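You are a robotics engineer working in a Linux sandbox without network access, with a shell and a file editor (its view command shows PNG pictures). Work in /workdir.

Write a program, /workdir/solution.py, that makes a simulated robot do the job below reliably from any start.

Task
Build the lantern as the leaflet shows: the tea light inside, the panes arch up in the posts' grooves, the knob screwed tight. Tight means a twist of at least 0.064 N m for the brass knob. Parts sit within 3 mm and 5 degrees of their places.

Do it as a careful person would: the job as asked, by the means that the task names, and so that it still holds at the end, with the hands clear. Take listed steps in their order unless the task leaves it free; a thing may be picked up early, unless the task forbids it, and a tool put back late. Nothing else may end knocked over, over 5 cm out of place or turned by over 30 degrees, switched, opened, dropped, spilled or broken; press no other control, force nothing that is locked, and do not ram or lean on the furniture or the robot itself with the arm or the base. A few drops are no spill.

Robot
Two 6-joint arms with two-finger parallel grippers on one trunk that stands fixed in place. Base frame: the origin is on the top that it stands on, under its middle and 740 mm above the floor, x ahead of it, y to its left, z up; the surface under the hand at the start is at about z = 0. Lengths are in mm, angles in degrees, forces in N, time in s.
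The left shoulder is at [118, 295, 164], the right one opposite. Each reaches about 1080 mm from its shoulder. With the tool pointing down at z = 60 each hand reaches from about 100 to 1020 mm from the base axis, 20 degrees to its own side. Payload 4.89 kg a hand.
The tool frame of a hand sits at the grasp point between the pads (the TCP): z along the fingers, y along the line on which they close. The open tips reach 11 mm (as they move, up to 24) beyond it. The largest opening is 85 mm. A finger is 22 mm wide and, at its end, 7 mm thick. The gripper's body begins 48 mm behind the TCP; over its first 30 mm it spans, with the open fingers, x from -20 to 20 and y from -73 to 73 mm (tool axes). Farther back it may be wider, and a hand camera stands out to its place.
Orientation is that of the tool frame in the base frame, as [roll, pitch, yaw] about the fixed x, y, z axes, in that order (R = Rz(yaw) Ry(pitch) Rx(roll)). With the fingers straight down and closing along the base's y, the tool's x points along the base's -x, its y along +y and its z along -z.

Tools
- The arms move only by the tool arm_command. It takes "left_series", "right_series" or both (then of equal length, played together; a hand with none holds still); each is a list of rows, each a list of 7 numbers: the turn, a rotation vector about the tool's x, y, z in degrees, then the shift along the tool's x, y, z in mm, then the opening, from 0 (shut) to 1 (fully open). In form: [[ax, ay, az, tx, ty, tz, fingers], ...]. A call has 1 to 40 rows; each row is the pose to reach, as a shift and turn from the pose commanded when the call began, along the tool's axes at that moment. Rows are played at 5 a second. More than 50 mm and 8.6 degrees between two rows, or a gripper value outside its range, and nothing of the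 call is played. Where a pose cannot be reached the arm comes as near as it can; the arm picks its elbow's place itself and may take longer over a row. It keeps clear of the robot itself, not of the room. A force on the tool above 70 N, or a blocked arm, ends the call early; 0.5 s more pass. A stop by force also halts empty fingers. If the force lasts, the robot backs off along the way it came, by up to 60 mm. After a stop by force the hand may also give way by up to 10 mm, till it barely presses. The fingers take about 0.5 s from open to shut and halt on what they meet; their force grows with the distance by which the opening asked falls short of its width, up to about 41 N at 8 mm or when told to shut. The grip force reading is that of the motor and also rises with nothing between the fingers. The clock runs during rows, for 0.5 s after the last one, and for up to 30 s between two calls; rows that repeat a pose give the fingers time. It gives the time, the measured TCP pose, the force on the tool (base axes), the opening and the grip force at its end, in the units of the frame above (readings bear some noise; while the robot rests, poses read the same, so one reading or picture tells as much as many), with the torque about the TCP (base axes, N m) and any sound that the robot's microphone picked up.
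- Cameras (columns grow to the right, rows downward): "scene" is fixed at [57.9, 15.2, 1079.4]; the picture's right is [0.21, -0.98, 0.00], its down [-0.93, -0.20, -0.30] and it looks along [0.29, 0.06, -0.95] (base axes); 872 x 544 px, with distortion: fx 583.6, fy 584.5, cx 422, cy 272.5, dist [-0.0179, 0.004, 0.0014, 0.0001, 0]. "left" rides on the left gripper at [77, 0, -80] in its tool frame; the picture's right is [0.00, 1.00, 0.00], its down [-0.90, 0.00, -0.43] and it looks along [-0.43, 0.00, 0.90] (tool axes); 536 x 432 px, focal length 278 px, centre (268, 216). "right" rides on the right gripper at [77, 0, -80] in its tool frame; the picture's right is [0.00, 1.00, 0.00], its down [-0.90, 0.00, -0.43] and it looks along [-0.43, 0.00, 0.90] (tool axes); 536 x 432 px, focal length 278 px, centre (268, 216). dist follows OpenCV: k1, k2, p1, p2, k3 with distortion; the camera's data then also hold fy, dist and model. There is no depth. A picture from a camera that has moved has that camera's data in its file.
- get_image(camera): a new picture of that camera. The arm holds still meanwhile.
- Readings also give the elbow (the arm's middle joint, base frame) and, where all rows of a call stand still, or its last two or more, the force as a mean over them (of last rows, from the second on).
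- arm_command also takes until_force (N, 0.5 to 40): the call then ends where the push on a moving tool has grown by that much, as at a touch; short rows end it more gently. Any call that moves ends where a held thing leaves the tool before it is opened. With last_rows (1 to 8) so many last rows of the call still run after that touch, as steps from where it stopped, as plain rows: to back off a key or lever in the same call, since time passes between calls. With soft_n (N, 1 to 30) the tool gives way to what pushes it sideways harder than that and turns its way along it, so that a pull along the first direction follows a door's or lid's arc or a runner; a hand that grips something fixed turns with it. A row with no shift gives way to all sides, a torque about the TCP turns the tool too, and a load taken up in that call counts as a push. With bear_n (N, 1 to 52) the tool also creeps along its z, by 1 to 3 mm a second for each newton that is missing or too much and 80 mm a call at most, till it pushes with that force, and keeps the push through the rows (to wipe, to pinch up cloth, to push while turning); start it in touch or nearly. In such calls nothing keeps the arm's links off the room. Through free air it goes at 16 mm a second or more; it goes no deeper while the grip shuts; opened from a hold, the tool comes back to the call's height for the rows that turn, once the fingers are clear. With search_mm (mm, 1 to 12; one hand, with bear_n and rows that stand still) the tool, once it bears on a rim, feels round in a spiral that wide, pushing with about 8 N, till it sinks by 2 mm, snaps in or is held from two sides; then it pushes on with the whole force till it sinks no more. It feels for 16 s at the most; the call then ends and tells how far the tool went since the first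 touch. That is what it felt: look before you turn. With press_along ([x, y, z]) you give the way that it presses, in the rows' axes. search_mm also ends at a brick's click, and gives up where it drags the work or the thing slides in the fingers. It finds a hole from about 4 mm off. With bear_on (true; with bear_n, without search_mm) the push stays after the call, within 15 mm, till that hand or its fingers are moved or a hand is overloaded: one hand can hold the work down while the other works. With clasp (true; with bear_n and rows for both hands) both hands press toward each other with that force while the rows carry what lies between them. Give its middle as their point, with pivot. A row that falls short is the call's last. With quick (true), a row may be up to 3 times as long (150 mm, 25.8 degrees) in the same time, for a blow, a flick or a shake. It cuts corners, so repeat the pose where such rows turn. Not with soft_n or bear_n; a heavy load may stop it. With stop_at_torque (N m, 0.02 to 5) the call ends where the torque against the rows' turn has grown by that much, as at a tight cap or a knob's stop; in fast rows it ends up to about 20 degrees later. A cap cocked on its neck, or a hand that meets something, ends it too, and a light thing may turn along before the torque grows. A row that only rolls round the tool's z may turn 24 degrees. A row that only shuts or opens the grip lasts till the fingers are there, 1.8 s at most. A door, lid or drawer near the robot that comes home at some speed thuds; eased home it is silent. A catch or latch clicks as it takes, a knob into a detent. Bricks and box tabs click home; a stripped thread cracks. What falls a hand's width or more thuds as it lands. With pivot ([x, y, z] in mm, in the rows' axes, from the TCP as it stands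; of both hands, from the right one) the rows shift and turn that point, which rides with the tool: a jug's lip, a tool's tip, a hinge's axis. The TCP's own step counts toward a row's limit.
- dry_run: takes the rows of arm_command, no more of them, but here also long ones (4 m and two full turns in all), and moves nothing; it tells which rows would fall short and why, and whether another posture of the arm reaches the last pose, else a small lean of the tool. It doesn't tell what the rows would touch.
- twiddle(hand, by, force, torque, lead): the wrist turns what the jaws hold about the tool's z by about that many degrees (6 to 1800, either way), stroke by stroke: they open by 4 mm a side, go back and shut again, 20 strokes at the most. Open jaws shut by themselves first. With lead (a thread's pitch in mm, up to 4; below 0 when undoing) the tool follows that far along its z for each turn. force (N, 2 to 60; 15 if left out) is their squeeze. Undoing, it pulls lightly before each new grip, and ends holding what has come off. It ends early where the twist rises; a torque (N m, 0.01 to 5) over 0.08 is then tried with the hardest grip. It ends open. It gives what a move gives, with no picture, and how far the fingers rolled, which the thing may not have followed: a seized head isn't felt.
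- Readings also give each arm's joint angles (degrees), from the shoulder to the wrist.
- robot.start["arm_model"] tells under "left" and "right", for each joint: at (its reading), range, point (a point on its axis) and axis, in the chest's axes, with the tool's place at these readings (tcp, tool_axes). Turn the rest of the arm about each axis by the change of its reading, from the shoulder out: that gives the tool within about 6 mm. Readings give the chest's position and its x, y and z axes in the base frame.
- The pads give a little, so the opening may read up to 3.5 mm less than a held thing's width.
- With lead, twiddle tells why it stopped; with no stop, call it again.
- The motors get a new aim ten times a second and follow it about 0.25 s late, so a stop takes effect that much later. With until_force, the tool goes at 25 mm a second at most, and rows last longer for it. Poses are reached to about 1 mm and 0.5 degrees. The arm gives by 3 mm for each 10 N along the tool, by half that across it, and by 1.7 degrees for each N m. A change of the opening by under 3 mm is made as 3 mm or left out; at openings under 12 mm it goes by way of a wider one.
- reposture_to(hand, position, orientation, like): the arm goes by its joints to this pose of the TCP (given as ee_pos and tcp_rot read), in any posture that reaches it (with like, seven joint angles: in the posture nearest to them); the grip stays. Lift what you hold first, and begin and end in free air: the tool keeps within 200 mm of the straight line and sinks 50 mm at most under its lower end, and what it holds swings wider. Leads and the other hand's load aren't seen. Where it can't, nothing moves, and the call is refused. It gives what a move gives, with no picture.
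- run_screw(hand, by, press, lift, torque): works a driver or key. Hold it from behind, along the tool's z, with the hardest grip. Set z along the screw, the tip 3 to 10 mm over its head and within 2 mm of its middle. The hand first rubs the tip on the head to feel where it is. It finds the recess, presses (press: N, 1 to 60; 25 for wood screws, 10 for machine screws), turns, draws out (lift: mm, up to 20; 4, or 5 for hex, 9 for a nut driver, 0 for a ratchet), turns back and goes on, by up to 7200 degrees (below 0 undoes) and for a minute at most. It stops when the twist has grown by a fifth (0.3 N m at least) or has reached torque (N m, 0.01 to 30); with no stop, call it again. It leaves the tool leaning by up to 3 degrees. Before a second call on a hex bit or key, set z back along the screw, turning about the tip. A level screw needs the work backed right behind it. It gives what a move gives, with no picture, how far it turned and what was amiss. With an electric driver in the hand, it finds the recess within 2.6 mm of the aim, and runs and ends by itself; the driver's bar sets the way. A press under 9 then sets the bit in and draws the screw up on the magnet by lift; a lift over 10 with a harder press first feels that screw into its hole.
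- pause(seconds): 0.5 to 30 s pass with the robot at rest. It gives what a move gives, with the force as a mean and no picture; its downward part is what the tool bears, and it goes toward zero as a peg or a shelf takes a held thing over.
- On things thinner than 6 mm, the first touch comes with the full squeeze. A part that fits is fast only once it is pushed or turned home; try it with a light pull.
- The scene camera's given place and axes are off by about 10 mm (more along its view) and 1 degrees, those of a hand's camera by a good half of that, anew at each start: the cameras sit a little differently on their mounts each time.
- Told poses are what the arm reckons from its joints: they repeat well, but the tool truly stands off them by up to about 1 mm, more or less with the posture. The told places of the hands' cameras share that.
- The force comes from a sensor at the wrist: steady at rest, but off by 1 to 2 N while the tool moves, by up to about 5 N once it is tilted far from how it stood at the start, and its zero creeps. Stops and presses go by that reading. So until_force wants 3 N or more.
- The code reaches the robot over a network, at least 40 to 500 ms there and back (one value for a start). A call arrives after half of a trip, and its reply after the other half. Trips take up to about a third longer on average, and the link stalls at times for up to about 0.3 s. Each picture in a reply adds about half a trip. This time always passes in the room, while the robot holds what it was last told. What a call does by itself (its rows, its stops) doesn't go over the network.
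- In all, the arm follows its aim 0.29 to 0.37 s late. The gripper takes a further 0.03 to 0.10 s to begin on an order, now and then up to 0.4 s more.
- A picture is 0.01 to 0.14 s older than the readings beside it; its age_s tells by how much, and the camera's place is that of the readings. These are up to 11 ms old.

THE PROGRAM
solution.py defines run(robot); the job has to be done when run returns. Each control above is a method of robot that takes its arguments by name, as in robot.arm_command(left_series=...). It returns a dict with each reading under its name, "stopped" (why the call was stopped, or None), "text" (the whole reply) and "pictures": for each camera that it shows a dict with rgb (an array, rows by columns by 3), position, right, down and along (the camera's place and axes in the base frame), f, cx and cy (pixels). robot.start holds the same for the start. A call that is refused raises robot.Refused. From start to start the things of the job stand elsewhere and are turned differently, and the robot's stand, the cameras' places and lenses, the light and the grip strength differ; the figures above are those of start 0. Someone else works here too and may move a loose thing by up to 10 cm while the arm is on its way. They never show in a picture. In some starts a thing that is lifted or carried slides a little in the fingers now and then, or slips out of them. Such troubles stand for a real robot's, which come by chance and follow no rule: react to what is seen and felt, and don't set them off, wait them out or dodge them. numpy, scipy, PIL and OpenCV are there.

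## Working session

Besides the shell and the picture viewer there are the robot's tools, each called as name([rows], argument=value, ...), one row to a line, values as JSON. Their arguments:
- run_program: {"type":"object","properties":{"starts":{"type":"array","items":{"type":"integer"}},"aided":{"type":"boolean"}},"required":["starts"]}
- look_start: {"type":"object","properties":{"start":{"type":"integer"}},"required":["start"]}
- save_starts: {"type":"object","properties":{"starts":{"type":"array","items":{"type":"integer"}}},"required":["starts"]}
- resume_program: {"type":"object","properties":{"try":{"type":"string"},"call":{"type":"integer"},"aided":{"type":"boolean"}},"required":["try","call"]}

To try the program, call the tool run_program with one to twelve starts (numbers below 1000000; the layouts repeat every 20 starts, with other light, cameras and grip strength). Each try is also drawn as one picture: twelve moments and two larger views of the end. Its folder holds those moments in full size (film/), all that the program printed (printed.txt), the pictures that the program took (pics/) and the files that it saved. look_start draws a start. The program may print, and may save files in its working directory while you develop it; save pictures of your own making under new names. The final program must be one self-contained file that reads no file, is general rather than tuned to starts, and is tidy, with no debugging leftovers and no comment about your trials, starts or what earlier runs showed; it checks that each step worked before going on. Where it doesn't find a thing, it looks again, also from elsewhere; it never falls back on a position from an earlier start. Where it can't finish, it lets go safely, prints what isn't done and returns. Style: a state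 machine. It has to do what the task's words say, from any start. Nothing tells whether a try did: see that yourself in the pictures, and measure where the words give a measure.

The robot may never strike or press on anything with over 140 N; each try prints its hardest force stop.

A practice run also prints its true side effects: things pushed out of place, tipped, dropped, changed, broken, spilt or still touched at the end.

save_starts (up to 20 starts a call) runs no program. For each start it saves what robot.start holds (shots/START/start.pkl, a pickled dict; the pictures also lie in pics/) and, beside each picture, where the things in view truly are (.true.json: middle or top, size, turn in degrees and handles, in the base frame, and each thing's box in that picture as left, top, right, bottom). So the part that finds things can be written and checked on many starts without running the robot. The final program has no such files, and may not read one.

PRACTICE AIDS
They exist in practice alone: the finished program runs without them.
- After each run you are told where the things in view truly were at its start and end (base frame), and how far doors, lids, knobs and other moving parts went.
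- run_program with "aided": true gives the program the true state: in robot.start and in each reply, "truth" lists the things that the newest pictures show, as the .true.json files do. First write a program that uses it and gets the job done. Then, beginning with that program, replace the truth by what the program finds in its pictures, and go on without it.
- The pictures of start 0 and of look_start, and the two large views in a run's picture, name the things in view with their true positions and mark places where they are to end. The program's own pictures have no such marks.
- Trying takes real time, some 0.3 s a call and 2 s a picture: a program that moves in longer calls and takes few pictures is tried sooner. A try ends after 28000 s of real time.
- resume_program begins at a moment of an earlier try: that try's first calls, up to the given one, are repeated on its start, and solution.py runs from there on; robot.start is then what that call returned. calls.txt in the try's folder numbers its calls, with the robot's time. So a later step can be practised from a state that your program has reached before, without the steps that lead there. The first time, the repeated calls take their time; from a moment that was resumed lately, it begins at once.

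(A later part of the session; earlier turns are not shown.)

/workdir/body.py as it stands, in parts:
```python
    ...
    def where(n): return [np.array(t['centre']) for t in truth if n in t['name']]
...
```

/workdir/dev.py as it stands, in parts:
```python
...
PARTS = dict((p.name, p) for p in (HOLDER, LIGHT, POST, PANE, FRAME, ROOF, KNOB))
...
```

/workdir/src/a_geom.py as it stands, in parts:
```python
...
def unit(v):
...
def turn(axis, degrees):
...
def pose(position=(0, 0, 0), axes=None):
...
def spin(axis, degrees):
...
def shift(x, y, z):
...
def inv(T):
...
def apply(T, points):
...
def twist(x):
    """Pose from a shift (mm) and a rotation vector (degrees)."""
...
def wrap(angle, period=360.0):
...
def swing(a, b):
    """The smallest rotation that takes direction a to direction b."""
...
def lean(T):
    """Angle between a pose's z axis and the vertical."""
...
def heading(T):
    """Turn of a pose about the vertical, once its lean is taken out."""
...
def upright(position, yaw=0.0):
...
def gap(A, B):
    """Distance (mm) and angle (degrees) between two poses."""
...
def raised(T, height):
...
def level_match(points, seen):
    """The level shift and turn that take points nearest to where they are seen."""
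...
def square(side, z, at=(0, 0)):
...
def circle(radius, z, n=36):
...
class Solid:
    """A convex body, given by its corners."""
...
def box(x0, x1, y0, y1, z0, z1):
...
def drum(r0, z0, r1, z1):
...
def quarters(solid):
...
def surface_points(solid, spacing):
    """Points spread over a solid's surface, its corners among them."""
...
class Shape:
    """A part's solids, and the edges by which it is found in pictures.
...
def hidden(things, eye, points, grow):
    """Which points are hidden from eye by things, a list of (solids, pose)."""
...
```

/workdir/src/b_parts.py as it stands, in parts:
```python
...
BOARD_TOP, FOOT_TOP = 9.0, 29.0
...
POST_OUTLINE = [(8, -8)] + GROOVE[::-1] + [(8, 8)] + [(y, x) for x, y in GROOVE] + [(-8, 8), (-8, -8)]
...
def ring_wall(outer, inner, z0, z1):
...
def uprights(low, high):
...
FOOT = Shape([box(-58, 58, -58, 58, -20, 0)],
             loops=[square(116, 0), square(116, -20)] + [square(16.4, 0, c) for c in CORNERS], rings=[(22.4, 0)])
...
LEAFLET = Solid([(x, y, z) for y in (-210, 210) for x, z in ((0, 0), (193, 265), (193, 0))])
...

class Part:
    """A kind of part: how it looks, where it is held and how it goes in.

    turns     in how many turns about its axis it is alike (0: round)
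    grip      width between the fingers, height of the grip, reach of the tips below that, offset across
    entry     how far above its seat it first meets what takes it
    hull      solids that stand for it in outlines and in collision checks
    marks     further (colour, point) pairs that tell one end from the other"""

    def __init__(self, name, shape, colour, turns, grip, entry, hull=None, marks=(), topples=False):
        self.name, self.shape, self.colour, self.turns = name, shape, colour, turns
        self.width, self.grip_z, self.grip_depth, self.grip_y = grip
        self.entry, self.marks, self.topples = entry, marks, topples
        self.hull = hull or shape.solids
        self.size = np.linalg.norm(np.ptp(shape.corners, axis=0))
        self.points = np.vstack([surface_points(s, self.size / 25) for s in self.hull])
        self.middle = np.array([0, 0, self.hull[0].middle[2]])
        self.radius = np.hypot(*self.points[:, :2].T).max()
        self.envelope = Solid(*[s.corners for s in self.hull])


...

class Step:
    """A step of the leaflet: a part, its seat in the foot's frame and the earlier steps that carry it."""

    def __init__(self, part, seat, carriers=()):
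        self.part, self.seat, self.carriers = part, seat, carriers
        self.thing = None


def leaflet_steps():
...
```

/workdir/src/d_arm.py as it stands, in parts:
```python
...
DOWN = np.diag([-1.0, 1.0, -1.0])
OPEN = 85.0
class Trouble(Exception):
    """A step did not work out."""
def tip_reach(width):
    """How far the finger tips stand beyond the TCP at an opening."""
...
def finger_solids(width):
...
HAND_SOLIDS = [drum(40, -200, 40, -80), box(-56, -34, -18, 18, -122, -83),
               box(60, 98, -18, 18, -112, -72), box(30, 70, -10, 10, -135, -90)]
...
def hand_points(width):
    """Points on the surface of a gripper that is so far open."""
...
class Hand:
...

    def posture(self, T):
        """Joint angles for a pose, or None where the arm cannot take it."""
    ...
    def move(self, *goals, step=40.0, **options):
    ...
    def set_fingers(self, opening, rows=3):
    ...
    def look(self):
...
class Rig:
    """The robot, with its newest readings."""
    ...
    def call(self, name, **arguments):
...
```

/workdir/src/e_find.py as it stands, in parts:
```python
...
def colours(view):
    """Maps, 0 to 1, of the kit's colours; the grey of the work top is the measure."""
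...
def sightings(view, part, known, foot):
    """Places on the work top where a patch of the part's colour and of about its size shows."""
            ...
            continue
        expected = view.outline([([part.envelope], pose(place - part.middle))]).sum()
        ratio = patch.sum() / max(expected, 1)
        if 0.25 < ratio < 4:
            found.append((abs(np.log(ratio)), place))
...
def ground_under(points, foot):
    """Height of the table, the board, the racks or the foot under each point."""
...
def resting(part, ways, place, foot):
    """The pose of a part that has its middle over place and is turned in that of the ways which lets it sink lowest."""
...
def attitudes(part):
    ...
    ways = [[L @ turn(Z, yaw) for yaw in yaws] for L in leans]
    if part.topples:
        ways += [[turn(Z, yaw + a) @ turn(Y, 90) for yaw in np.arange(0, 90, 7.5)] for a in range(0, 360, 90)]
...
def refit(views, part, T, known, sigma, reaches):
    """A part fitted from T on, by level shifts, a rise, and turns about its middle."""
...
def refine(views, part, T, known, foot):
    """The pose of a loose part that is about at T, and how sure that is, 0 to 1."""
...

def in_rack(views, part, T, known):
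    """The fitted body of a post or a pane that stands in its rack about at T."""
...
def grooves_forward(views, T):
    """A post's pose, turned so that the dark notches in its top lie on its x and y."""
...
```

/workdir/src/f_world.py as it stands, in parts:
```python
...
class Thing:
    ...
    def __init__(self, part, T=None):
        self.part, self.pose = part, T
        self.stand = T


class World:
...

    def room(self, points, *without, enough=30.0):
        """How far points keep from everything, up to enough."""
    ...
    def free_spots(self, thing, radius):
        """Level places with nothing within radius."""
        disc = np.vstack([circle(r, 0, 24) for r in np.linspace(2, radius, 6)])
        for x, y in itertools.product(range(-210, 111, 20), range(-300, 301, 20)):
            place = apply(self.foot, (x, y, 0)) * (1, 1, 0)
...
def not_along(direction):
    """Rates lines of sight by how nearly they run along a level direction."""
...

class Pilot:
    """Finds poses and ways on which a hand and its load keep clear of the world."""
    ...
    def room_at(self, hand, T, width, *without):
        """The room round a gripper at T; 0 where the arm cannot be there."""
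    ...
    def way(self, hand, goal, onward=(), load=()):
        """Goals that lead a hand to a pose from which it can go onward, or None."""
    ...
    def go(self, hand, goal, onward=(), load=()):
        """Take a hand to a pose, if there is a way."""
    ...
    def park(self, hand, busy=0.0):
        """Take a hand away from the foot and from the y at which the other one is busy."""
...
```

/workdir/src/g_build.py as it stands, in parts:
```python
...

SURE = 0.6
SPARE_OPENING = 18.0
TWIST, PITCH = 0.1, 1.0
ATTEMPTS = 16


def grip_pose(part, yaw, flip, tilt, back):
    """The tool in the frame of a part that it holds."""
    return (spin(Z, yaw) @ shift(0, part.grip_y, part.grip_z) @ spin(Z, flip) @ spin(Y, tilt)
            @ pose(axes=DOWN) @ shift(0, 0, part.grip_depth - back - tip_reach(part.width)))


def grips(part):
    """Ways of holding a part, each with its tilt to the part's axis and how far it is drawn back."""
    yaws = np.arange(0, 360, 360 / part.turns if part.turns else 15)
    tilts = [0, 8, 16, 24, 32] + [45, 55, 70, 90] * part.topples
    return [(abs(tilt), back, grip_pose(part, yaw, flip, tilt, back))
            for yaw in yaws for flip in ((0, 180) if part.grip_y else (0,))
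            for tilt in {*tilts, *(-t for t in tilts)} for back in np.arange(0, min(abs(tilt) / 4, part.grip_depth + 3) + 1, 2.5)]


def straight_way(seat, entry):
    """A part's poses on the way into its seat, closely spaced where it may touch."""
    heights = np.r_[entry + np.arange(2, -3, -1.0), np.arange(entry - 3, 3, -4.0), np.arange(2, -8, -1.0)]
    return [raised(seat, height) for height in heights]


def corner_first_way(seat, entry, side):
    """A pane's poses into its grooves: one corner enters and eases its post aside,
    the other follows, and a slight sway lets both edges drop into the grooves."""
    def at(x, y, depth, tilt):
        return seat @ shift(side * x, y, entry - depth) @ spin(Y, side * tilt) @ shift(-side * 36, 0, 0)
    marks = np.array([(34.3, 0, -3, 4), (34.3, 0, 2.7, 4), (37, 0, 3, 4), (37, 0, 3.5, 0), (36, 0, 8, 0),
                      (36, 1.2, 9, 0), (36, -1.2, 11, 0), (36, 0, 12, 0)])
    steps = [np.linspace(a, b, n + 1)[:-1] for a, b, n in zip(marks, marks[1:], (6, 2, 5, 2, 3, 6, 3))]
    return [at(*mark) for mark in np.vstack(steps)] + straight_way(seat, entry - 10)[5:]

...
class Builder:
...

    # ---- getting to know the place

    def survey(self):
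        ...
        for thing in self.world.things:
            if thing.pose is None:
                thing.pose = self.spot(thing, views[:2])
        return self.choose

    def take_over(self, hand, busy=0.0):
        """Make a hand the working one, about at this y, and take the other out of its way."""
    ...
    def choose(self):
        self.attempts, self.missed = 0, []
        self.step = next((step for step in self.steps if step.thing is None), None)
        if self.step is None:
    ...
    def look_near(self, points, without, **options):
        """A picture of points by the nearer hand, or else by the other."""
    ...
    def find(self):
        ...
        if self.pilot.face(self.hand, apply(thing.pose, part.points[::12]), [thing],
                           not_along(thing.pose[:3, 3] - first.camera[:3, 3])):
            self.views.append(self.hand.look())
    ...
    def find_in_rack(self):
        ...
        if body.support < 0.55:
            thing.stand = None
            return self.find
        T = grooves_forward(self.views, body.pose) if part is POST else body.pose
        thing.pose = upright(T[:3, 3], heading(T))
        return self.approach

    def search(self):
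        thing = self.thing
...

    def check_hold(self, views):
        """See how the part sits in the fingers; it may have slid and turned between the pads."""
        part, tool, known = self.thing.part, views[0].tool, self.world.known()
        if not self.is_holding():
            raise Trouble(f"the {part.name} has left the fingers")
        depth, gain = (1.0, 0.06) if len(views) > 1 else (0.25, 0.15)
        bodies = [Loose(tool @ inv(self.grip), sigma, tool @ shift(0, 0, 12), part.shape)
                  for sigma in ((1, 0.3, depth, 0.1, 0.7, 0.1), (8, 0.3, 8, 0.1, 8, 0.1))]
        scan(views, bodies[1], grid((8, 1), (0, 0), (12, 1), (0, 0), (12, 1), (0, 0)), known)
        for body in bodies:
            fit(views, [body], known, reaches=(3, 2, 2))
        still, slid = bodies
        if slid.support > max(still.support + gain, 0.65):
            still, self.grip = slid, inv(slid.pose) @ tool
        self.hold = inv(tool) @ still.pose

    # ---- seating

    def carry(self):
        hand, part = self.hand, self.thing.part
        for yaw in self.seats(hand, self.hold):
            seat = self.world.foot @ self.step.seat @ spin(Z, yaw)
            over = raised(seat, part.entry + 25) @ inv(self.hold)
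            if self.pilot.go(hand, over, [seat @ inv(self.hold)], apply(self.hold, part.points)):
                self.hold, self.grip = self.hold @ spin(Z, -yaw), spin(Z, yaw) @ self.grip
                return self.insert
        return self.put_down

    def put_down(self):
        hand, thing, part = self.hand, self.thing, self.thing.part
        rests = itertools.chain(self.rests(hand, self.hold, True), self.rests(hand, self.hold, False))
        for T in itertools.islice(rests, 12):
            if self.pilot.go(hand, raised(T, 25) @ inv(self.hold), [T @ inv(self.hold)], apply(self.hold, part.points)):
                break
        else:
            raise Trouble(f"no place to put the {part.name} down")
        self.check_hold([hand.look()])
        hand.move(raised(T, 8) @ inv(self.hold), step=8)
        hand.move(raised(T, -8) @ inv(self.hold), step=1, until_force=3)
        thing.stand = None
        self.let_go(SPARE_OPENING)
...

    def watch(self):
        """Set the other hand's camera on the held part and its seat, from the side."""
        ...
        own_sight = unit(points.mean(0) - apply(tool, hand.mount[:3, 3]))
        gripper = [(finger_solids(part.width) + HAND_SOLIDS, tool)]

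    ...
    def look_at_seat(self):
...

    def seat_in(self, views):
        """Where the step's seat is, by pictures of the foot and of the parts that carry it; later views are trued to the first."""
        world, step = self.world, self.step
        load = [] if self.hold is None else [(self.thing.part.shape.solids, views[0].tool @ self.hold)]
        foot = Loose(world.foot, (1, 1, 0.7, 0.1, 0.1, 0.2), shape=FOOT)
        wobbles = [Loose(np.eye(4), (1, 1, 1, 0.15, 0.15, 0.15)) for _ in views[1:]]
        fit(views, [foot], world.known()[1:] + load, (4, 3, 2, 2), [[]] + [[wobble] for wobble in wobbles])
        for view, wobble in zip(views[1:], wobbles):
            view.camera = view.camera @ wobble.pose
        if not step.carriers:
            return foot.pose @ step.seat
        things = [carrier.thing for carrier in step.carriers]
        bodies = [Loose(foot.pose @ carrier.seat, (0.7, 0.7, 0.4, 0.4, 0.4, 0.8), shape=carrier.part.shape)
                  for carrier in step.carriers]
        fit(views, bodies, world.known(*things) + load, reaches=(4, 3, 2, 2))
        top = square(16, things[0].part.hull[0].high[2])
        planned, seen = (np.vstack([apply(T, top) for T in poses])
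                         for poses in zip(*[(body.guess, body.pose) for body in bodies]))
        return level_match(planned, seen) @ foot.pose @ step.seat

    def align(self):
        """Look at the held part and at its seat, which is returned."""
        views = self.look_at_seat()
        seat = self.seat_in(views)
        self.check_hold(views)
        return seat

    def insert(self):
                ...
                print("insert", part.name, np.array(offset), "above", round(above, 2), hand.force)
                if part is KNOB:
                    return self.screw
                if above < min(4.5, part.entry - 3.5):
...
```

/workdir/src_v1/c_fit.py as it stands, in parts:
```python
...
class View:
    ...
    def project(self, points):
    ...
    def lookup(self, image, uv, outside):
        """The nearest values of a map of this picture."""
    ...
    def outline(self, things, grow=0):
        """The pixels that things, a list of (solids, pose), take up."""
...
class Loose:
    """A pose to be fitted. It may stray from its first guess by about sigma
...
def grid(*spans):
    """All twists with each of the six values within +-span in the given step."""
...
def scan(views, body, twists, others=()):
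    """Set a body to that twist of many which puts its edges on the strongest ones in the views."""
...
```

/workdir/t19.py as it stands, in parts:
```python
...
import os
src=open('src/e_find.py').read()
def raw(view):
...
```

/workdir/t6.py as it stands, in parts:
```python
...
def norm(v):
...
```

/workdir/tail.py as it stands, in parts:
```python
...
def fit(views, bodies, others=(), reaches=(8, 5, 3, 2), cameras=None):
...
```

View /workdir/v/a.png

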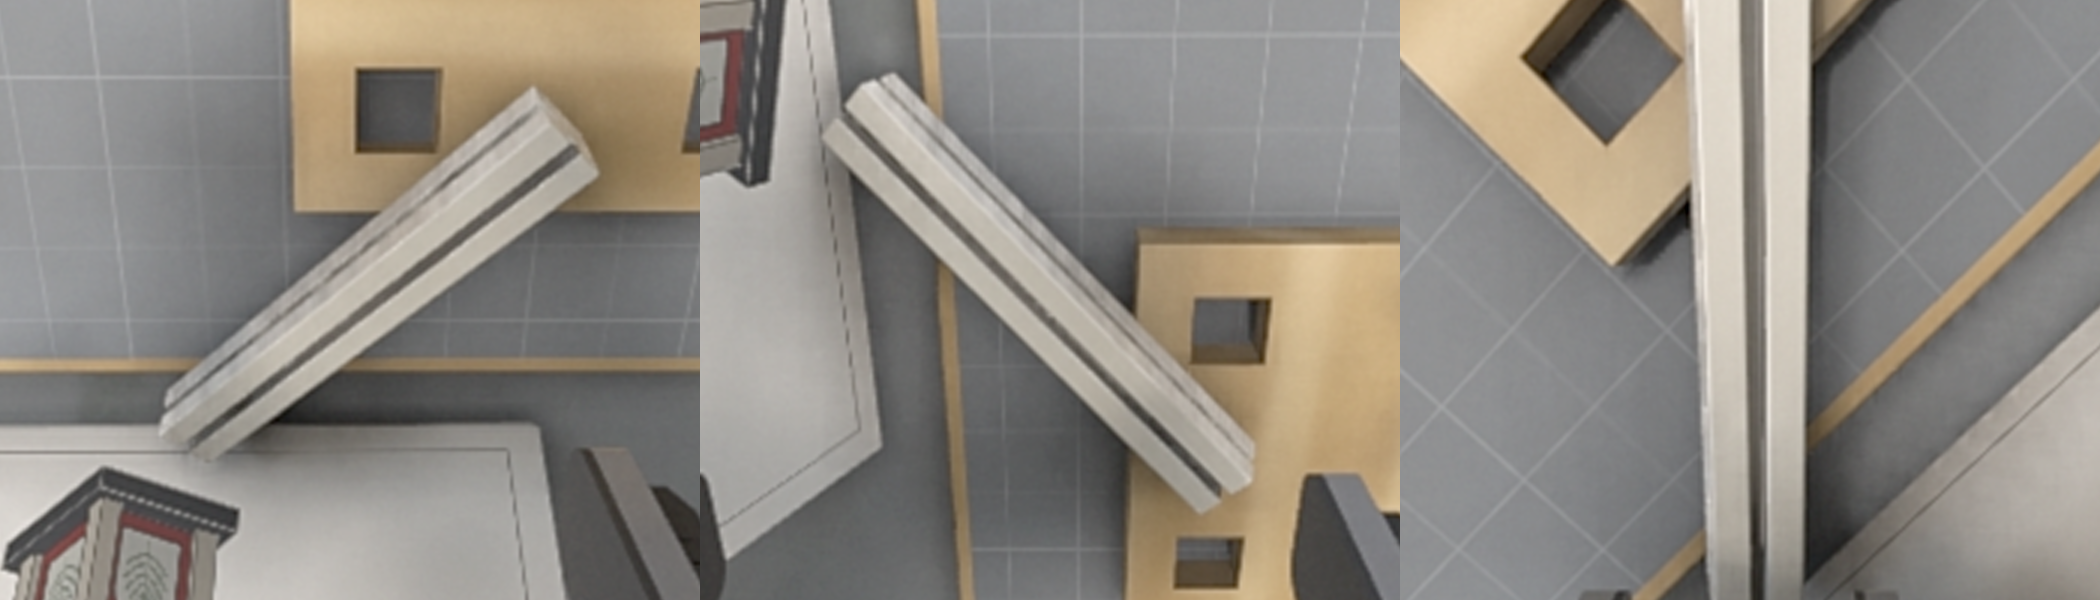

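```bash
cd /workdir && rm -rf src_v2 && cp -r src src_v2 && python3 - <<'EOF'
def sub(path, old, new):
    s=open(path).read(); assert s.count(old)==1, (path, old[:60], s.count(old)); open(path,'w').write(s.replace(old,new))
def between(path, a, b, new):
    s=open(path).read(); i=s.index(a); j=s.index(b,i) if b else len(s); open(path,'w').write(s[:i]+new+s[j:])
between('src/b_parts.py','class Part:','class Step:','''class Pinch:
    """A place where a part can be held.

    frame   in the part, with y along the line on which the fingers close and z toward the hand
    depth   how far the finger tips reach past it
    tilts   by which the hand may lean about that y, either way
    flush   whether the tips have to stand on the ground"""

    def __init__(self, frame, width, depth, tilts, flush=False):
        self.frame, self.width, self.depth, self.tilts, self.flush = frame, width, depth, tilts, flush
        self.opening = min(width + 18, 80)


class Part:
    """A kind of part: how it looks, where it is held and how it goes in.

    turns     in how many turns about its axis it is alike (0: round)
    entry     how far above its seat it first meets what takes it
    pinches   where it can be held; by the first it is seated
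    hull      solids that stand for it in outlines and in collision checks
    patches   solids that show its colour
    marks     further (colour, point) pairs that tell one end from the other"""

    def __init__(self, name, shape, colour, turns, entry, pinches, hull=None, patches=None, marks=(), rolls=False):
        self.name, self.shape, self.colour, self.turns = name, shape, colour, turns
        self.entry, self.pinches, self.marks, self.rolls = entry, pinches, marks, rolls
        self.hull = hull or shape.solids
        self.size = np.linalg.norm(np.ptp(shape.corners, axis=0))
        self.points = np.vstack([surface_points(s, self.size / 25) for s in self.hull])
        self.middle = np.array([0, 0, self.hull[0].middle[2]])
        self.radius = np.hypot(*self.points[:, :2].T).max()
        self.envelope = Solid(*[s.corners for s in self.hull])
        self.area = ConvexHull(self.envelope.corners).area / 4
        self.flip = pose(2 * self.middle) @ spin(X, 180)
        probes = np.vstack([s.middle + 0.9 * (surface_points(s, self.size / 25) - s.middle) for s in patches or self.hull])
        self.probes = np.random.default_rng(0).permutation(probes)[:80]


ERECT, LEVEL, BELOW = (0, 8, 16, 24, 32), (55, 70, 80, 90, 100, 110, 125), (135, 148, 164, 180)

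HOLDER = Part("candle holder",
              Shape([drum(21.9, 0, 21.9, 2.5)] + ring_wall(21.9, 19.7, 0, 20), step=2.0,
                    rings=[(21.9, 20), (21.9, 0), (19.6, 20), (19.6, 2.5)], cones=[(21.9, 0, 21.9, 20)]),
              "brass", 0, entry=7, hull=[drum(22, 0, 22, 20)], rolls=True,
              pinches=[Pinch(shift(0, 0, 17), 44, 7.5, ERECT), Pinch(shift(0, 0, 10), 44, 8, (45, *LEVEL)),
                       Pinch(shift(0, 0, 3), 44, 6, BELOW)])
LIGHT = Part("tea light",
             Shape([drum(18.8, 0, 18.8, 36), drum(5, 36, 3, 54)], step=2.0,
                   rings=[(18.8, 36), (18.8, 0)], cones=[(18.8, 0, 18.8, 36)]),
             "pale", 0, entry=17.5, hull=[drum(19, 0, 19, 36)], rolls=True,
             marks=[("wood", (0, 0, 43)), ("wood", (0, 0, 46))],
             pinches=[Pinch(shift(0, 0, 29), 38, 8, (*ERECT, 45, 55)), Pinch(shift(0, 0, 18), 38, 8, LEVEL[1:]),
                      Pinch(shift(0, 0, 7), 38, 8, BELOW)])
POST = Part("post",
            Shape([box(-8, 8, -8, 8, 0, 120)], step=1.5, lines=uprights(square(16, 0), square(16, 120)),
                  loops=[[(x, y, 120) for x, y in POST_OUTLINE], square(16, 0)]),
            "pale", 4, entry=15,
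            pinches=[Pinch(shift(0, 0, 108), 16, 14, ERECT), Pinch(shift(0, 0, 12), 16, 14, BELOW),
                     *(Pinch(shift(0, 0, z), 16, 6, (45, *LEVEL)) for z in (40, 60, 80, 20, 100))])
PANE = Part("pane", Shape([box(-36, 36, -1, 1, 0, 104)], outlined=True, step=1.5),
            "red", 2, entry=105, marks=[("red", (x, 0, 84)) for x in (-20, 20)],
            patches=[box(*x, -1, 1, *z) for x, z in (((-36, -24), (0, 104)), ((24, 36), (0, 104)),
                                                     ((-24, 24), (0, 11)), ((-24, 24), (88, 104)))],
            pinches=[Pinch(shift(0, 0, 96), 2, 12, ERECT), Pinch(shift(0, 0, 8), 2, 12, BELOW),
                     *(Pinch(shift(28, 0, z), 2, 10, (45, *LEVEL, 135)) for z in (12, 45, 92)),
                     *(Pinch(upright((0, 0, z), 90), 72, 1, (80, 90, 100), flush=True) for z in (50, 25))])
FRAME = Part("frame",
             Shape(quarters(box(30, 53, -53, 53, 10, 14)) + quarters(box(49, 53, -53, 53, 0, 14)),
                   loops=[square(106, 14), square(106, 0), square(60, 14), square(98, 0), square(60, 10)],
                   lines=uprights(square(106, 0), square(106, 14))),
             "pale", 4, entry=9, hull=quarters(box(30, 53, -53, 53, 0, 14)),
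             pinches=[Pinch(shift(0, 41.5, 11), 23, 7.5, ERECT), Pinch(shift(0, 51, 3), 4, 4, BELOW[2:]),
                      Pinch(shift(0, 48, 7) @ spin(X, -90), 14, 8, ERECT)])
ROOF_BODY = [Solid(square(94, 8), square(94, 10), square(30, 33.5)), Solid(square(30, 33.5), square(30, 48))]
ROOF = Part("roof",
            Shape(ROOF_BODY + [Solid(square(59, 0), square(59, 8)), drum(3, 48, 3, 58)],
                  loops=[square(94, 10), square(30, 33.5), square(30, 48), square(59, 0)],
                  lines=uprights(square(94, 10), square(30, 33.5)) + uprights(square(30, 33.5), square(30, 48))),
            "green", 4, entry=8, hull=ROOF_BODY + [Solid(square(59, 0), square(59, 8))],
            pinches=[Pinch(shift(0, 0, 44), 30, 8, ERECT), Pinch(shift(0, 0, 3), 59, 3.5, (164, 172, 180))])
KNOB = Part("knob",
            Shape([Solid(circle(11.6, 0, 20), circle(11.6, 16, 20), [26 * Z])], step=1.2,
                  rings=[(11.6, 16), (11.6, 0)], cones=[(11.6, 0, 11.6, 16), (11.6, 16, 0, 26)]),
            "brass", 0, entry=10, rolls=True,
            pinches=[Pinch(shift(0, 0, 12), 23.5, 8, (*ERECT, 45, 55)), Pinch(shift(0, 0, 8), 23.5, 8, LEVEL[1:] + BELOW)])


''')
sub('src/e_find.py','if part.topples:','if part.rolls:')
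sub('src/e_find.py','''        expected = view.outline([([part.envelope], pose(place - part.middle))]).sum()
        ratio = patch.sum() / max(expected, 1)
        if 0.25 < ratio < 4:''','''        ratio = patch.sum() * (np.linalg.norm(place - view.camera[:3, 3]) / view.focal[0]) ** 2 / part.area
        if 0.2 < ratio < 4:''')
sub('src/e_find.py','''def in_rack(''','''def tumble(views, part, place, masks, foot, seed):
    """A pose near place, in any attitude, in which the part lies on its colour: the best of many guesses breed."""
    random, parents, children = np.random.default_rng(seed), 60, 40
    maps = [np.where(view.outline(view.covers + masks, 1), np.float32(0.45), colours(view)[part.colour]) for view in views]
    turns = Rotation.from_quat(random.normal(size=(parents * children, 4)))
    middles = place + 15 * random.normal(size=(parents * children, 3))
    for spread in np.geomspace(1, 0.05, 16):
        points = np.einsum("kij,nj->kni", turns.as_matrix(), part.probes - part.middle) + middles[:, None]
        height = (points[..., 2] - ground_under(points, foot)).min(1)
        merit = np.mean([view.lookup(cv2.GaussianBlur(m, (0, 0), 0.8 + spread * part.size / 20), view.project(points), 0.45)
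                         for view, m in zip(views, maps)], (0, 2))
        merit -= np.clip(-0.02 * (height + 1), 0, 0.2) + np.clip(0.002 * (height - 2), 0, 0.05)
        best = np.repeat(np.argsort(-merit)[:parents], children)
        noise = spread * random.normal(size=(len(best), 6)) * (np.arange(len(best)) % children > 0)[:, None]
        turns = Rotation.from_rotvec(30 * noise[:, 3:], degrees=True) * turns[best]
        middles = middles[best] + (4 + part.size / 12) * noise[:, :3]
    return pose(middles[0], turns[0].as_matrix()) @ pose(-part.middle)


def judge(views, part, body, known, masks):
    """How well colour and edges speak for a fitted body that may lie on or behind other things, 0 to 1."""
    shown, marked = [], []
    for view in views:
        free, eye = ~view.outline(view.covers + masks, 1), view.camera[:3, 3]
        for values, spots, own in ((shown, [(part.colour, part.probes)], []),
                                   (marked, [(c, [p]) for c, p in part.marks], [(part.hull, body.pose)])):
            for colour, points in spots:
                points = apply(body.pose, points)
                uv = view.project(points)
                open_to_view = view.lookup(free, uv, False) & ~hidden(known + own, eye, points, -1.5)
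                values.extend(view.lookup(colours(view)[colour], uv, 0)[open_to_view])
    if len(shown) < 20:
        return 0.0
    return 0.5 * min(1, np.mean(shown) / 0.85) + 0.5 * body.support - 0.2 * (1 - np.mean(marked or [0.7 if part.marks else 1]))


def unravel(views, part, place, known, masks, foot, guesses=()):
    """The pose of a part that has fallen near place, and how sure that is, 0 to 1."""
    twins = [spin(Z, a) for a in (0, 22, 45, 67)] if part is POST else [np.eye(4), part.flip]
    found = []
    for T in [*guesses, *(tumble(views, part, place, masks, foot, seed) for seed in range(3))]:
        for twin in twins:
            body = refit(views, part, T @ twin, known, (4, 4, 4, 8, 8, 8), (6, 4, 3, 2))
            body = refit(views, part, body.pose, known, (4, 4, 4, 8, 8, 8), (3, 2))
            sure = judge(views, part, body, known, masks)
            found.append((sure + 0.25 * np.log(1 + body.matched), body.pose, sure))
    return max(found, key=lambda f: f[0])[1:]


def in_rack(''')
sub('src/f_world.py','''        self.stand = T
''','''        self.stand = T
        self.fallen = False               # whether it may lie in any attitude, and on other things
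''')
sub('src/f_world.py','''    def room(self,''','''    def alike(self, thing):
        """What stands on the work top and shows the same colour as a thing."""
        return [([LEAFLET], self.leaflet)] + [(t.part.shape.solids, t.pose) for t in self.things
                                              if t.pose is not None and t is not thing and t.part.colour == thing.part.colour]

    def room(self,''')
sub('src/f_world.py','''        for x, y in itertools.product(range(-210, 111, 20), range(-300, 301, 20)):''','''        for x, y in itertools.product(range(-210, 111, 20), range(-420, 421, 20)):''')
EOF
cat > src/f_zgrip.py <<'EOF'

# ------------------------------------------------------------------ ways of holding a part and of seating it


class Grip:
    """A way of holding a part: a pinch, and the tool's pose in the part's frame."""

    def __init__(self, pinch, T, kind):
        self.pinch, self.pose, self.kind = pinch, T, kind
        self.slant = 180 - lean(T)

    def drawn_back(self):
        """This grip, then shallower ones, which keep the tips off the ground when the hand leans."""
        most = 0 if self.pinch.flush else min(abs(wrap(self.slant, 180)) / 4, self.pinch.depth + 3)
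        return [Grip(self.pinch, self.pose @ shift(0, 0, -back), self.kind) for back in np.arange(0, most + 1, 2.5)]


def clearance(solids, points):
    return min(solid.distance(points).min() for solid in solids)


@functools.cache
def grips(part):
    """All grips that a part leaves room for."""
    found = []
    skin = np.vstack([surface_points(solid, 4.0) for solid in part.shape.solids])
    for number, pinch in enumerate(part.pinches):
        flips = (0, 180) if pinch.frame[:2, 3].any() else (0,)
        for flip, tilt in itertools.product(flips, sorted({wrap(sign * t) for t in pinch.tilts for sign in (1, -1)})):
            T = pinch.frame @ spin(Z, flip) @ spin(Y, tilt) @ pose(axes=DOWN) @ shift(0, 0, pinch.depth - tip_reach(pinch.width))
            if all(clearance(finger_solids(width) + HAND_SOLIDS, apply(inv(T), skin)) > -0.5 for width in (pinch.width + 1, pinch.opening)):
                found += [Grip(pinch, spin(Z, yaw) @ T, (number, flip, tilt))
                          for yaw in np.arange(0, 360, 360 / part.turns if part.turns else 15)]
    return found


def partners(part, hold, pinch):
    """Grips for seating with which one hand can take a part out of the other, which has it by that hold and pinch."""
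    def apart(grip):
        T = hold @ grip.pose
        return min(clearance(finger_solids(theirs) + HAND_SOLIDS, apply(T @ shift(0, 0, back), hand_points(round(ours))))
                   for theirs, ours, back in ((pinch.width, grip.pinch.opening, 0), (pinch.width, grip.pinch.opening, -30),
                                              (pinch.opening, grip.pinch.width, 0)))
    return (grip for grip in grips(part) if grip.pinch is part.pinches[0] and grip.slant < 1 and apart(grip) > 8)


def straight_way(seat, entry):
    """A part's poses on the way into its seat, closely spaced where it may touch."""
    heights = np.r_[entry + np.arange(2, -3, -1.0), np.arange(entry - 3, 3, -4.0), np.arange(2, -8, -1.0)]
    return [raised(seat, height) for height in heights]


def corner_first_way(seat, entry, side):
    """A pane's poses into its grooves: one corner enters and eases its post aside,
    the other follows, and a slight sway lets both edges drop into the grooves."""
    def at(x, y, depth, tilt):
        return seat @ shift(side * x, y, entry - depth) @ spin(Y, side * tilt) @ shift(-side * 36, 0, 0)
    marks = np.array([(34.3, 0, -3, 4), (34.3, 0, 2.7, 4), (37, 0, 3, 4), (37, 0, 3.5, 0), (36, 0, 8, 0),
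                      (36, 1.2, 9, 0), (36, -1.2, 11, 0), (36, 0, 12, 0)])
    steps = [np.linspace(a, b, n + 1)[:-1] for a, b, n in zip(marks, marks[1:], (6, 2, 5, 2, 3, 6, 3))]
    return [at(*mark) for mark in np.vstack(steps)] + straight_way(seat, entry - 10)[5:]


def probe_offsets(part):
    """Rounds of small level shifts, in the tool's axes, with which a part is offered to its seat."""
    if part is PANE:
        return [[(0, 0), (0, r), (0, -r)] for r in (0.5, 0.9, 0.5, 1.3)]
    return [[(0, 0), *(turn(Z, a + k * 360 / n)[:2, 0] * r for k in range(n))]
            for r, n, a in ((0.6, 4, 0), (0.8, 4, 45), (1.3, 8, 0))]


def misfit(part, seat, T):
    """How far a part at T is from its seat, in mm and in degrees, up to turns in which it is alike."""
    off = inv(seat) @ T
    yaw = abs(wrap(heading(off), 360 / part.turns)) if part.turns else 0
    return np.linalg.norm(apply(off, part.middle) - part.middle), max(lean(off), yaw)
EOF
python3 - <<'EOF'
def sub(path, old, new):
    s=open(path).read(); assert s.count(old)==1, (path, old[:60], s.count(old)); open(path,'w').write(s.replace(old,new))
def between(path, a, b, new):
    s=open(path).read(); i=s.index(a); j=s.index(b,i) if b else len(s); open(path,'w').write(s[:i]+new+s[j:])
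G='/workdir/src/g_build.py'
between(G,'SURE = 0.6','    # ---- getting to know','''SURE = 0.6
TWIST, PITCH = 0.1, 1.0
ATTEMPTS = 24
REGIONS = [(-120, 230), (60, 230), (0, 0), (-160, 0), (-120, -230), (60, -230), (-40, 450), (-40, -450)]


class Builder:
    """The state machine: each state is a method that returns the next one."""

    def __init__(self, robot):
        self.rig = Rig(robot)
        self.mishaps = (Trouble, robot.Refused)
        self.steps = leaflet_steps()
        self.world = self.pilot = None
        self.step = self.thing = self.hand = self.grip = None
        self.taken = None                 # the held part's pose in the tool's frame, as taken or as it has slid
        self.hold = None                  # the same as last seen; None while no part is held
        self.watched = False              # whether the other hand's camera is set on the seat
        self.views = []                   # the pictures in which the part was found
        self.missed = []                  # tool poses at which a grasp has failed
        self.dead_ends = []               # places at which a fallen part was looked for in vain
        self.attempts = 0

    def run(self):
        state = self.survey
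        while state:
            try:
                state = state()
            except self.mishaps as trouble:
                print("trouble:", trouble)
                state = self.recover
            self.attempts += state in (self.find, self.examine, self.hand_over, self.recover)
            if self.attempts > ATTEMPTS and state not in (self.finish, None):
                state = self.give_up

''')
sub(G,'''        self.attempts, self.missed = 0, []
''','''        self.attempts, self.missed, self.dead_ends = 0, [], []
''')
sub(G,'''        if thing.pose is None:
            return self.search
        first =''','''        if thing.pose is None or thing.fallen:
            return self.search
        first =''')
sub(G,'''            thing.stand = None
            return self.find
        T = grooves_forward(self.views, body.pose) if part is POST else body.pose
        thing.pose = upright(T[:3, 3], heading(T))
        return self.approach
''','''            thing.stand, thing.fallen = None, True
            return self.search
        T = grooves_forward(self.views, body.pose) if part is POST else body.pose
        thing.pose, thing.fallen = upright(T[:3, 3], heading(T)), False
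        return self.approach
''')
between(G,'    def search(self):','    def check_hold','''    def wide_views(self):
        """Pictures of where the part was last, of the whole work top, and of each region of it."""
        world, thing = self.world, self.thing
        if thing.pose is not None:
            yield self.look_near(square(80, 30, apply(thing.pose, thing.part.middle)), world.things, distance=280)
        for hand in self.rig.hands:
            hand.opening = OPEN
            self.take_over(hand)
            if self.pilot.go(hand, hand.home):
                yield hand.look()
        for place in REGIONS:
            with contextlib.suppress(Trouble):
                yield self.look_near(apply(world.foot, square(120, 0, place)), world.things, distance=280)

    def search(self):
        world, thing = self.world, self.thing
        for view in self.wide_views():
            if not thing.fallen:
                T = self.spot(thing, [view])
                if T is not None:
                    thing.pose = T
                    return self.find
                continue
            for place in sightings(view, thing.part, world.alike(thing), world.foot):
                if all(np.linalg.norm(place - other) > 25 for other in self.dead_ends):
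                    self.views, self.dead_ends = [view], self.dead_ends + [place]
                    thing.pose = pose(place - thing.part.middle)
                    return self.examine
        thing.fallen, self.dead_ends = True, []
        raise Trouble(f"the {thing.part.name} is not in sight")

    def examine(self):
        """Make out how a fallen part lies, from several sides."""
        world, thing, part = self.world, self.thing, self.thing.part
        known, masks, seat = world.known(thing), world.alike(thing), world.foot @ self.step.seat
        points, guesses = apply(thing.pose, part.middle) + square(30, 10), [seat]
        for distance in (250, 210, 190):
            sights = [points.mean(0) - view.camera[:3, 3] for view in self.views]
            self.views.append(self.look_near(points, [thing], dislike=unlike(sights), distance=distance))
            thing.pose, sure = unravel(self.views, part, points.mean(0), known, masks, world.foot, guesses)
            points, guesses = apply(thing.pose, part.points[::12]), [thing.pose]
            if sure < SURE - 0.15:
                break
        if sure < SURE:
            return self.search
        self.dead_ends = []
        if part is POST:
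            thing.pose = grooves_forward(self.views, thing.pose if lean(thing.pose) < 90 else thing.pose @ part.flip)
        distance, angle = misfit(part, seat, thing.pose)
        if part is KNOB and angle < 8 and distance < 8.5:
            return self.resume_screwing
        if part is not KNOB and angle < 3 and distance < 2.5 and (part is not POST or gap(seat, thing.pose)[1] < 45):
            return self.accept
        return self.approach

    # ---- taking hold

    def seats(self, hand, hold):
        """Turns about its seat with which the part, held so, can be seated, the best first."""
        part, options = self.step.part, []
        if 180 - lean(hold) > (3 if part is KNOB else 20):
            return []
        for yaw in [0] if part is POST else np.arange(0, 360, 360 / part.turns if part.turns else 30):
            T = self.world.foot @ self.step.seat @ spin(Z, yaw) @ inv(hold)
            room = self.pilot.room_at(hand, T, part.pinches[0].width + 12, self.thing)
            if room > 1.5:
                options.append((abs(hand.posture(T)[-1]) / 10 - min(room, 10), yaw))
        return [yaw for _, yaw in sorted(options)]

    def rests(self, hand, hold, pinch, standing):
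        """Poses in which the part, held so, can be put down, standing or lying, with room to take it again."""
        part, foot = self.thing.part, self.world.foot
        handy = apply(foot, (-40, 110 * hand.outward, 0))
        spots = sorted(self.world.free_spots(self.thing, (part.radius if standing else part.size / 2) + 26),
                       key=lambda place: np.linalg.norm(place - handy))
        for place, yaw in itertools.product(spots[:24:3], range(0, 360, 45)):
            axes = turn(Z, yaw) if standing else turn(Z, yaw) @ swing(hold[2, :3], -Z)
            if not standing:
                axes = swing(axes[:, 2], np.cross(axes @ hold[1, :3], Z) * np.sign(axes[:, 2] @ np.cross(axes @ hold[1, :3], Z))) @ axes
            T = resting(part, axes[None], place, foot)
            again = [grip for grip in grips(part) if abs(grip.slant - (0 if standing else 45)) < 1 and lean(T @ grip.pose) > 133]
            if self.pilot.room_at(hand, T @ inv(hold), pinch.opening, self.thing) > 1.5 and (
                    not again or any(self.room_for(hand, T, grip.drawn_back()[-1]) for grip in again[:10])):
                yield T

    def room_for(self, hand, T, grip):
        """The room that a hand has for a grip on the part at T; 0 if it is too little."""
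        pinch = grip.pinch
        tool = T @ grip.pose @ shift(0, 0, -5 * pinch.flush)
        room = self.pilot.room_at(hand, tool, pinch.opening, self.thing)
        if room < 2 or self.world.room(apply(tool, hand_points(round(pinch.width))), self.thing) < 0.8:
            return 0.0
        return room if self.pilot.room_at(hand, tool @ shift(0, 0, -25), pinch.opening, self.thing) > 2 else 0.0

    def detour(self, hand, grip):
        """What it costs to get the part, held so, into a grip for seating; None where there is no way."""
        part, hold = self.thing.part, inv(grip.pose)
        if part not in (POST, PANE) and grip.slant < 60 and next(self.rests(hand, hold, grip.pinch, True), None) is not None:
            return 30 + grip.slant / 2
        if any(any(partners(part, hold @ end, grip.pinch)) for end in self.ends()):
            return 90 + 60 * grip.pinch.flush
        return 120 + grip.slant / 4 if part.rolls and grip.slant > 60 else None

    def ends(self):
        """A post may go in either end up."""
        return [np.eye(4)] + [POST.flip] * (self.thing.part is POST)

    def usable_grips(self, hand):
        """The best few (cost, hand, grip) with which a hand can take the part and get on with it."""
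        thing, options = self.thing, []
        for grip in grips(thing.part):
            T = thing.pose @ grip.pose
            if lean(T) > 115 and abs(T[2, 1]) < (0.14 if thing.part.rolls and lean(thing.pose) > 55 else 0.9):
                failures = sum(gap(T, other)[0] < 12 and gap(T, other)[1] < 20 for other in self.missed)
                options.append((180 - lean(T) + 0.03 * gap(T, hand.aim)[1] + 40 * failures + 15 * (hand is not self.hand), grip))
        usable, detours = [], {}
        for cost, grip in sorted(options, key=lambda option: option[0]):
            if len(usable) > 5 and cost > min(c for c, _, _ in usable):
                break
            rooms = ((self.room_for(hand, thing.pose, g), k, g) for k, g in enumerate(grip.drawn_back()))
            room, backs, grip = next((found for found in rooms if found[0]), (0, 0, None))
            if not room:
                continue
            cost += 3 * max(0, 8 - room) + 5 * backs
            if self.seats(hand, inv(grip.pose)):
                usable.append((cost + grip.slant / 2, hand, grip))
                continue
            if grip.kind not in detours:
                detours[grip.kind] = self.detour(hand, grip)
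            if detours[grip.kind]:
                usable.append((cost + detours[grip.kind], hand, grip))
        return sorted(usable, key=lambda option: option[0])[:8]

    def stand_off(self, grip):
        """How far back along its axis a hand waits before it takes a grip."""
        behind = apply(inv(grip.pose), self.thing.part.shape.corners)[:, 2].min()
        return shift(0, 0, -np.clip(tip_reach(grip.pinch.opening) + 18 - behind, 30, 70))

    def approach(self):
        thing = self.thing
        options = self.usable_grips(self.hand)
        if not options or options[0][0] > 15:
            options += self.usable_grips(self.rig.other(self.hand))
        for _, hand, grip in sorted(options, key=lambda option: option[0]):
            T = thing.pose @ grip.pose
            self.take_over(hand, T[1, 3])
            hand.opening = grip.pinch.opening
            if self.pilot.go(hand, T @ self.stand_off(grip), [T]):
                self.grip = grip
                return self.grasp
            self.missed.append(T)
        raise Trouble(f"no way to take hold of the {thing.part.name}")

    def look_again(self):
        """Make sure from close by that the part is still there, and find it more exactly."""
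        world, thing, part = self.world, self.thing, self.thing.part
        known = world.known(thing)
        self.views.append(self.hand.look())
        if thing.stand is not None:
            body = in_rack(self.views, part, thing.pose, known)
            T, sure = upright(body.pose[:3, 3], heading(body.pose)), body.support + 0.1
        elif thing.fallen:
            T = refit(self.views, part, thing.pose, known, (2, 2, 2, 2, 2, 2), (3, 2)).pose
            body = refit(self.views[-1:], part, T, known, (0.4, 0.4, 0.4, 0.2, 0.2, 0.2), (3, 2))
            T, sure = body.pose, judge(self.views[-1:], part, body, known, world.alike(thing)) + 0.1
        else:
            T, sure = refine(self.views, part, thing.pose, known, world.foot)
        if sure < SURE:
            raise Trouble(f"the {part.name} is not where it was")
        thing.pose = T if part.turns else pose(T[:3, 3], swing(thing.pose[:3, 2], T[:3, 2]) @ thing.pose[:3, :3])

    def close_on(self, hand, T, pinch):
        """Go in to the tool pose T and shut the fingers on the part."""
        name = self.thing.part.name
        goal = T @ shift(0, 0, -4 * pinch.flush)
        if hand.move(goal @ shift(0, 0, 5 - gap(hand.aim, goal)[0]), goal, step=4, until_force=6):
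            raise Trouble(f"the fingers met something on the way to the {name}")
        if pinch.flush:
            hand.move(T @ shift(0, 0, 8), step=0.6, until_force=3)
            hand.move(hand.aim @ shift(0, 0, tip_reach(pinch.opening) - tip_reach(pinch.width) + 0.5))
        hand.set_fingers(0)
        if not hand.holds(pinch.width):
            raise Trouble(f"the fingers missed the {name}")

    def grasp(self):
        thing, hand = self.thing, self.hand
        self.look_again()
        T = thing.pose @ self.grip.pose
        self.missed.append(T)
        self.close_on(hand, T, self.grip.pinch)
        self.missed.pop()
        self.hold = self.taken = inv(self.grip.pose)
        thing.pose = None
        hand.move(raised(hand.aim, 25), step=5)
        return self.carry

    def is_holding(self):
        return self.hold is not None and self.hand.holds(self.grip.pinch.width)

''')
between(G,'    def check_hold','    def watch(','''    def check_hold(self, views):
        """See how the part sits in the fingers; it may have slid and turned between the pads."""
        part, tool, known = self.thing.part, views[0].tool, self.world.known()
        if not self.is_holding():
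            raise Trouble(f"the {part.name} has left the fingers")
        depth, gain = (1.0, 0.08) if len(views) > 1 else (0.25, 0.15)
        turning = 0 if part is KNOB else 12
        bodies = [Loose(tool @ self.taken, sigma, tool @ shift(0, 0, 12), part.shape)
                  for sigma in ((1, 0.3, depth, 0.1, 0.7, 0.1), (8, 0.3, 8, 0.1, 0.7 + 0.6 * turning, 0.1))]
        scan(views, bodies[1], grid((8, 1), (0, 0), (12, 1), (0, 0), (turning, 1), (0, 0)), known)
        for body in bodies:
            fit(views, [body], known, reaches=(3, 2, 2))
        still, slid = bodies
        self.hold = inv(tool) @ still.pose
        if slid.support > max(still.support + gain, 0.65):
            self.hold = self.taken = inv(tool) @ slid.pose

    def relabel(self, S):
        """Count the held part as turned by S, in which it is alike."""
        self.hold, self.taken = self.hold @ S, self.taken @ S

    # ---- carrying

    def carry(self):
        hand, part = self.hand, self.thing.part
        for yaw in self.seats(hand, self.hold):
            seat = self.world.foot @ self.step.seat @ spin(Z, yaw)
            over = raised(seat, part.entry + 25) @ inv(self.hold)
            if self.pilot.go(hand, over, [seat @ inv(self.hold)], apply(self.hold, part.points)):
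                self.relabel(spin(Z, -yaw))
                return self.insert
        if self.grip.slant > 60 or part in (POST, PANE):
            for end in self.ends():
                if any(partners(part, self.hold @ end, self.grip.pinch)):
                    self.relabel(end)
                    return self.hand_over
        return self.put_down

    def put_down(self):
        hand, thing, part, pinch = self.hand, self.thing, self.thing.part, self.grip.pinch
        rests = itertools.chain.from_iterable(itertools.islice(self.rests(hand, self.hold, pinch, standing), 16)
                                              for standing in (True, False)[part is PANE:])
        for T in rests:
            if self.pilot.go(hand, raised(T, 25) @ inv(self.hold), [T @ inv(self.hold)], apply(self.hold, part.points)):
                break
        else:
            raise Trouble(f"no place to put the {part.name} down")
        self.check_hold([hand.look()])
        hand.move(raised(T, 8) @ inv(self.hold), step=8)
        hand.move(raised(T, -8) @ inv(self.hold), step=1, until_force=3)
        thing.stand, thing.fallen = None, part in (POST, PANE)
        self.let_go(pinch.opening)
        return self.find

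    def let_go(self, opening):
        hand = self.hand
        self.thing.pose, self.hold = hand.tool @ self.hold, None
        hand.set_fingers(opening)
        hand.move(hand.aim @ shift(0, 0, -55), step=10)

    def meetings(self):
        """Poses of the held part in free air in which the other hand can take it by any of several grips, the best first."""
        giver, taker, part = self.hand, self.rig.other(self.hand), self.thing.part
        takes, options = list(itertools.islice(partners(part, self.hold, self.grip.pinch), 0, None, 1 if part.turns else 3)), []
        for x, tilt, yaw, roll in itertools.product((380, 320), (45, 65, 90), (0, 25, -25), range(0, 360, 30)):
            axes = turn(Z, yaw) @ turn(X, -giver.outward * tilt) @ DOWN @ turn(Z, roll)
            T = pose((x, 0, 310) - axes @ apply(self.hold, part.middle), axes)
            reach = (T @ self.hold @ takes[0].pose)[:3, 2]
            if reach[1] * giver.outward > 0.3 and reach[2] < 0.1:
                options.append((max(tilt, np.degrees(np.arccos(-reach[2]))) + 0.3 * abs(yaw) + 0.02 * gap(T, giver.aim)[1], T))
        for _, T in sorted(options, key=lambda option: option[0]):
            if self.pilot.room_at(giver, T, self.grip.pinch.opening) > 20:
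                possible = [grip for grip in takes if self.pilot.room_at(taker, T @ self.hold @ grip.pose, OPEN) > 20]
                if possible:
                    yield T @ self.hold, possible

    def hand_over(self):
        """Pass the part to the other hand, which takes it the right way for seating."""
        giver, taker, thing, part = self.hand, self.rig.other(self.hand), self.thing, self.thing.part
        for T, takes in itertools.islice(self.meetings(), 0, 12, 2):
            thing.pose = None
            self.take_over(giver)
            if not self.pilot.go(giver, T @ inv(self.hold), load=apply(self.hold, part.points)):
                continue
            thing.pose, taker.opening = T, takes[0].pinch.opening
            grip = next((g for g in takes if self.pilot.go(taker, T @ g.pose @ self.stand_off(g), [T @ g.pose])), None)
            thing.pose = None
            if grip:
                break
        else:
            return self.put_down
        views = [giver.look(), taker.look()]
        self.check_hold(views)
        T = giver.tool @ self.hold
        self.close_on(taker, T @ grip.pose, grip.pinch)
        spare, self.hand, self.grip = self.grip.pinch.opening, taker, grip
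        self.hold = self.taken = inv(grip.pose)
        if part is POST:
            self.relabel(inv(T) @ grooves_forward(views[1:], T))
        giver.set_fingers(spare)
        giver.move(giver.aim @ shift(0, 0, -60), step=10)
        thing.pose = T
        self.take_over(taker)
        thing.pose = None
        return self.carry

    # ---- seating

''')
sub(G,'''[(finger_solids(part.width) + HAND_SOLIDS, tool)]''','''[(finger_solids(hand.width) + HAND_SOLIDS, tool)]''')
between(G,'    def seat_in(','    def align(','''    def seat_in(self, views):
        """Where the step's seat is, by pictures of the foot and of the parts that carry it; later views are trued to the first."""
        world, step = self.world, self.step
        load = [] if self.hold is None else [(self.thing.part.shape.solids, views[0].tool @ self.hold)]
        things = [carrier.thing for carrier in step.carriers]
        covered = step.part in (ROOF, KNOB)
        if covered:
            base = Loose(things[0].pose, (1, 1, 0.7, 0.2, 0.2, 1), shape=things[0].part.shape)
        else:
            base = Loose(world.foot, (1, 1, 0.7, 0.1, 0.1, 0.2), shape=FOOT)
        wobbles = [Loose(np.eye(4), (1, 1, 1, 0.15, 0.15, 0.15)) for _ in views[1:]]
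        fit(views, [base], (world.known(*things) if covered else world.known()[1:]) + load,
            (3, 2, 2) if things else (4, 3, 2, 2), [[]] + [[wobble] for wobble in wobbles])
        for view, wobble in zip(views[1:], wobbles):
            view.camera = view.camera @ wobble.pose
        foot = base.pose @ inv(base.guess) @ world.foot
        if covered or not things:
            return foot @ step.seat
        bodies = [Loose(foot @ carrier.seat, (0.7, 0.7, 0.4, 0.4, 0.4, 0.8), shape=carrier.part.shape)
                  for carrier in step.carriers]
        fit(views, bodies, world.known(*things) + load, reaches=(4, 3, 2, 2))
        top = square(16, things[0].part.hull[0].high[2])
        planned, seen = (np.vstack([apply(T, top) for T in poses])
                         for poses in zip(*[(body.guess, body.pose) for body in bodies]))
        return level_match(planned, seen) @ foot @ step.seat

''')
between(G,'                if part is KNOB:\n                    return self.screw',None,'''                if above < (8 if part is KNOB else min(4.5, part.entry - 3.5)):
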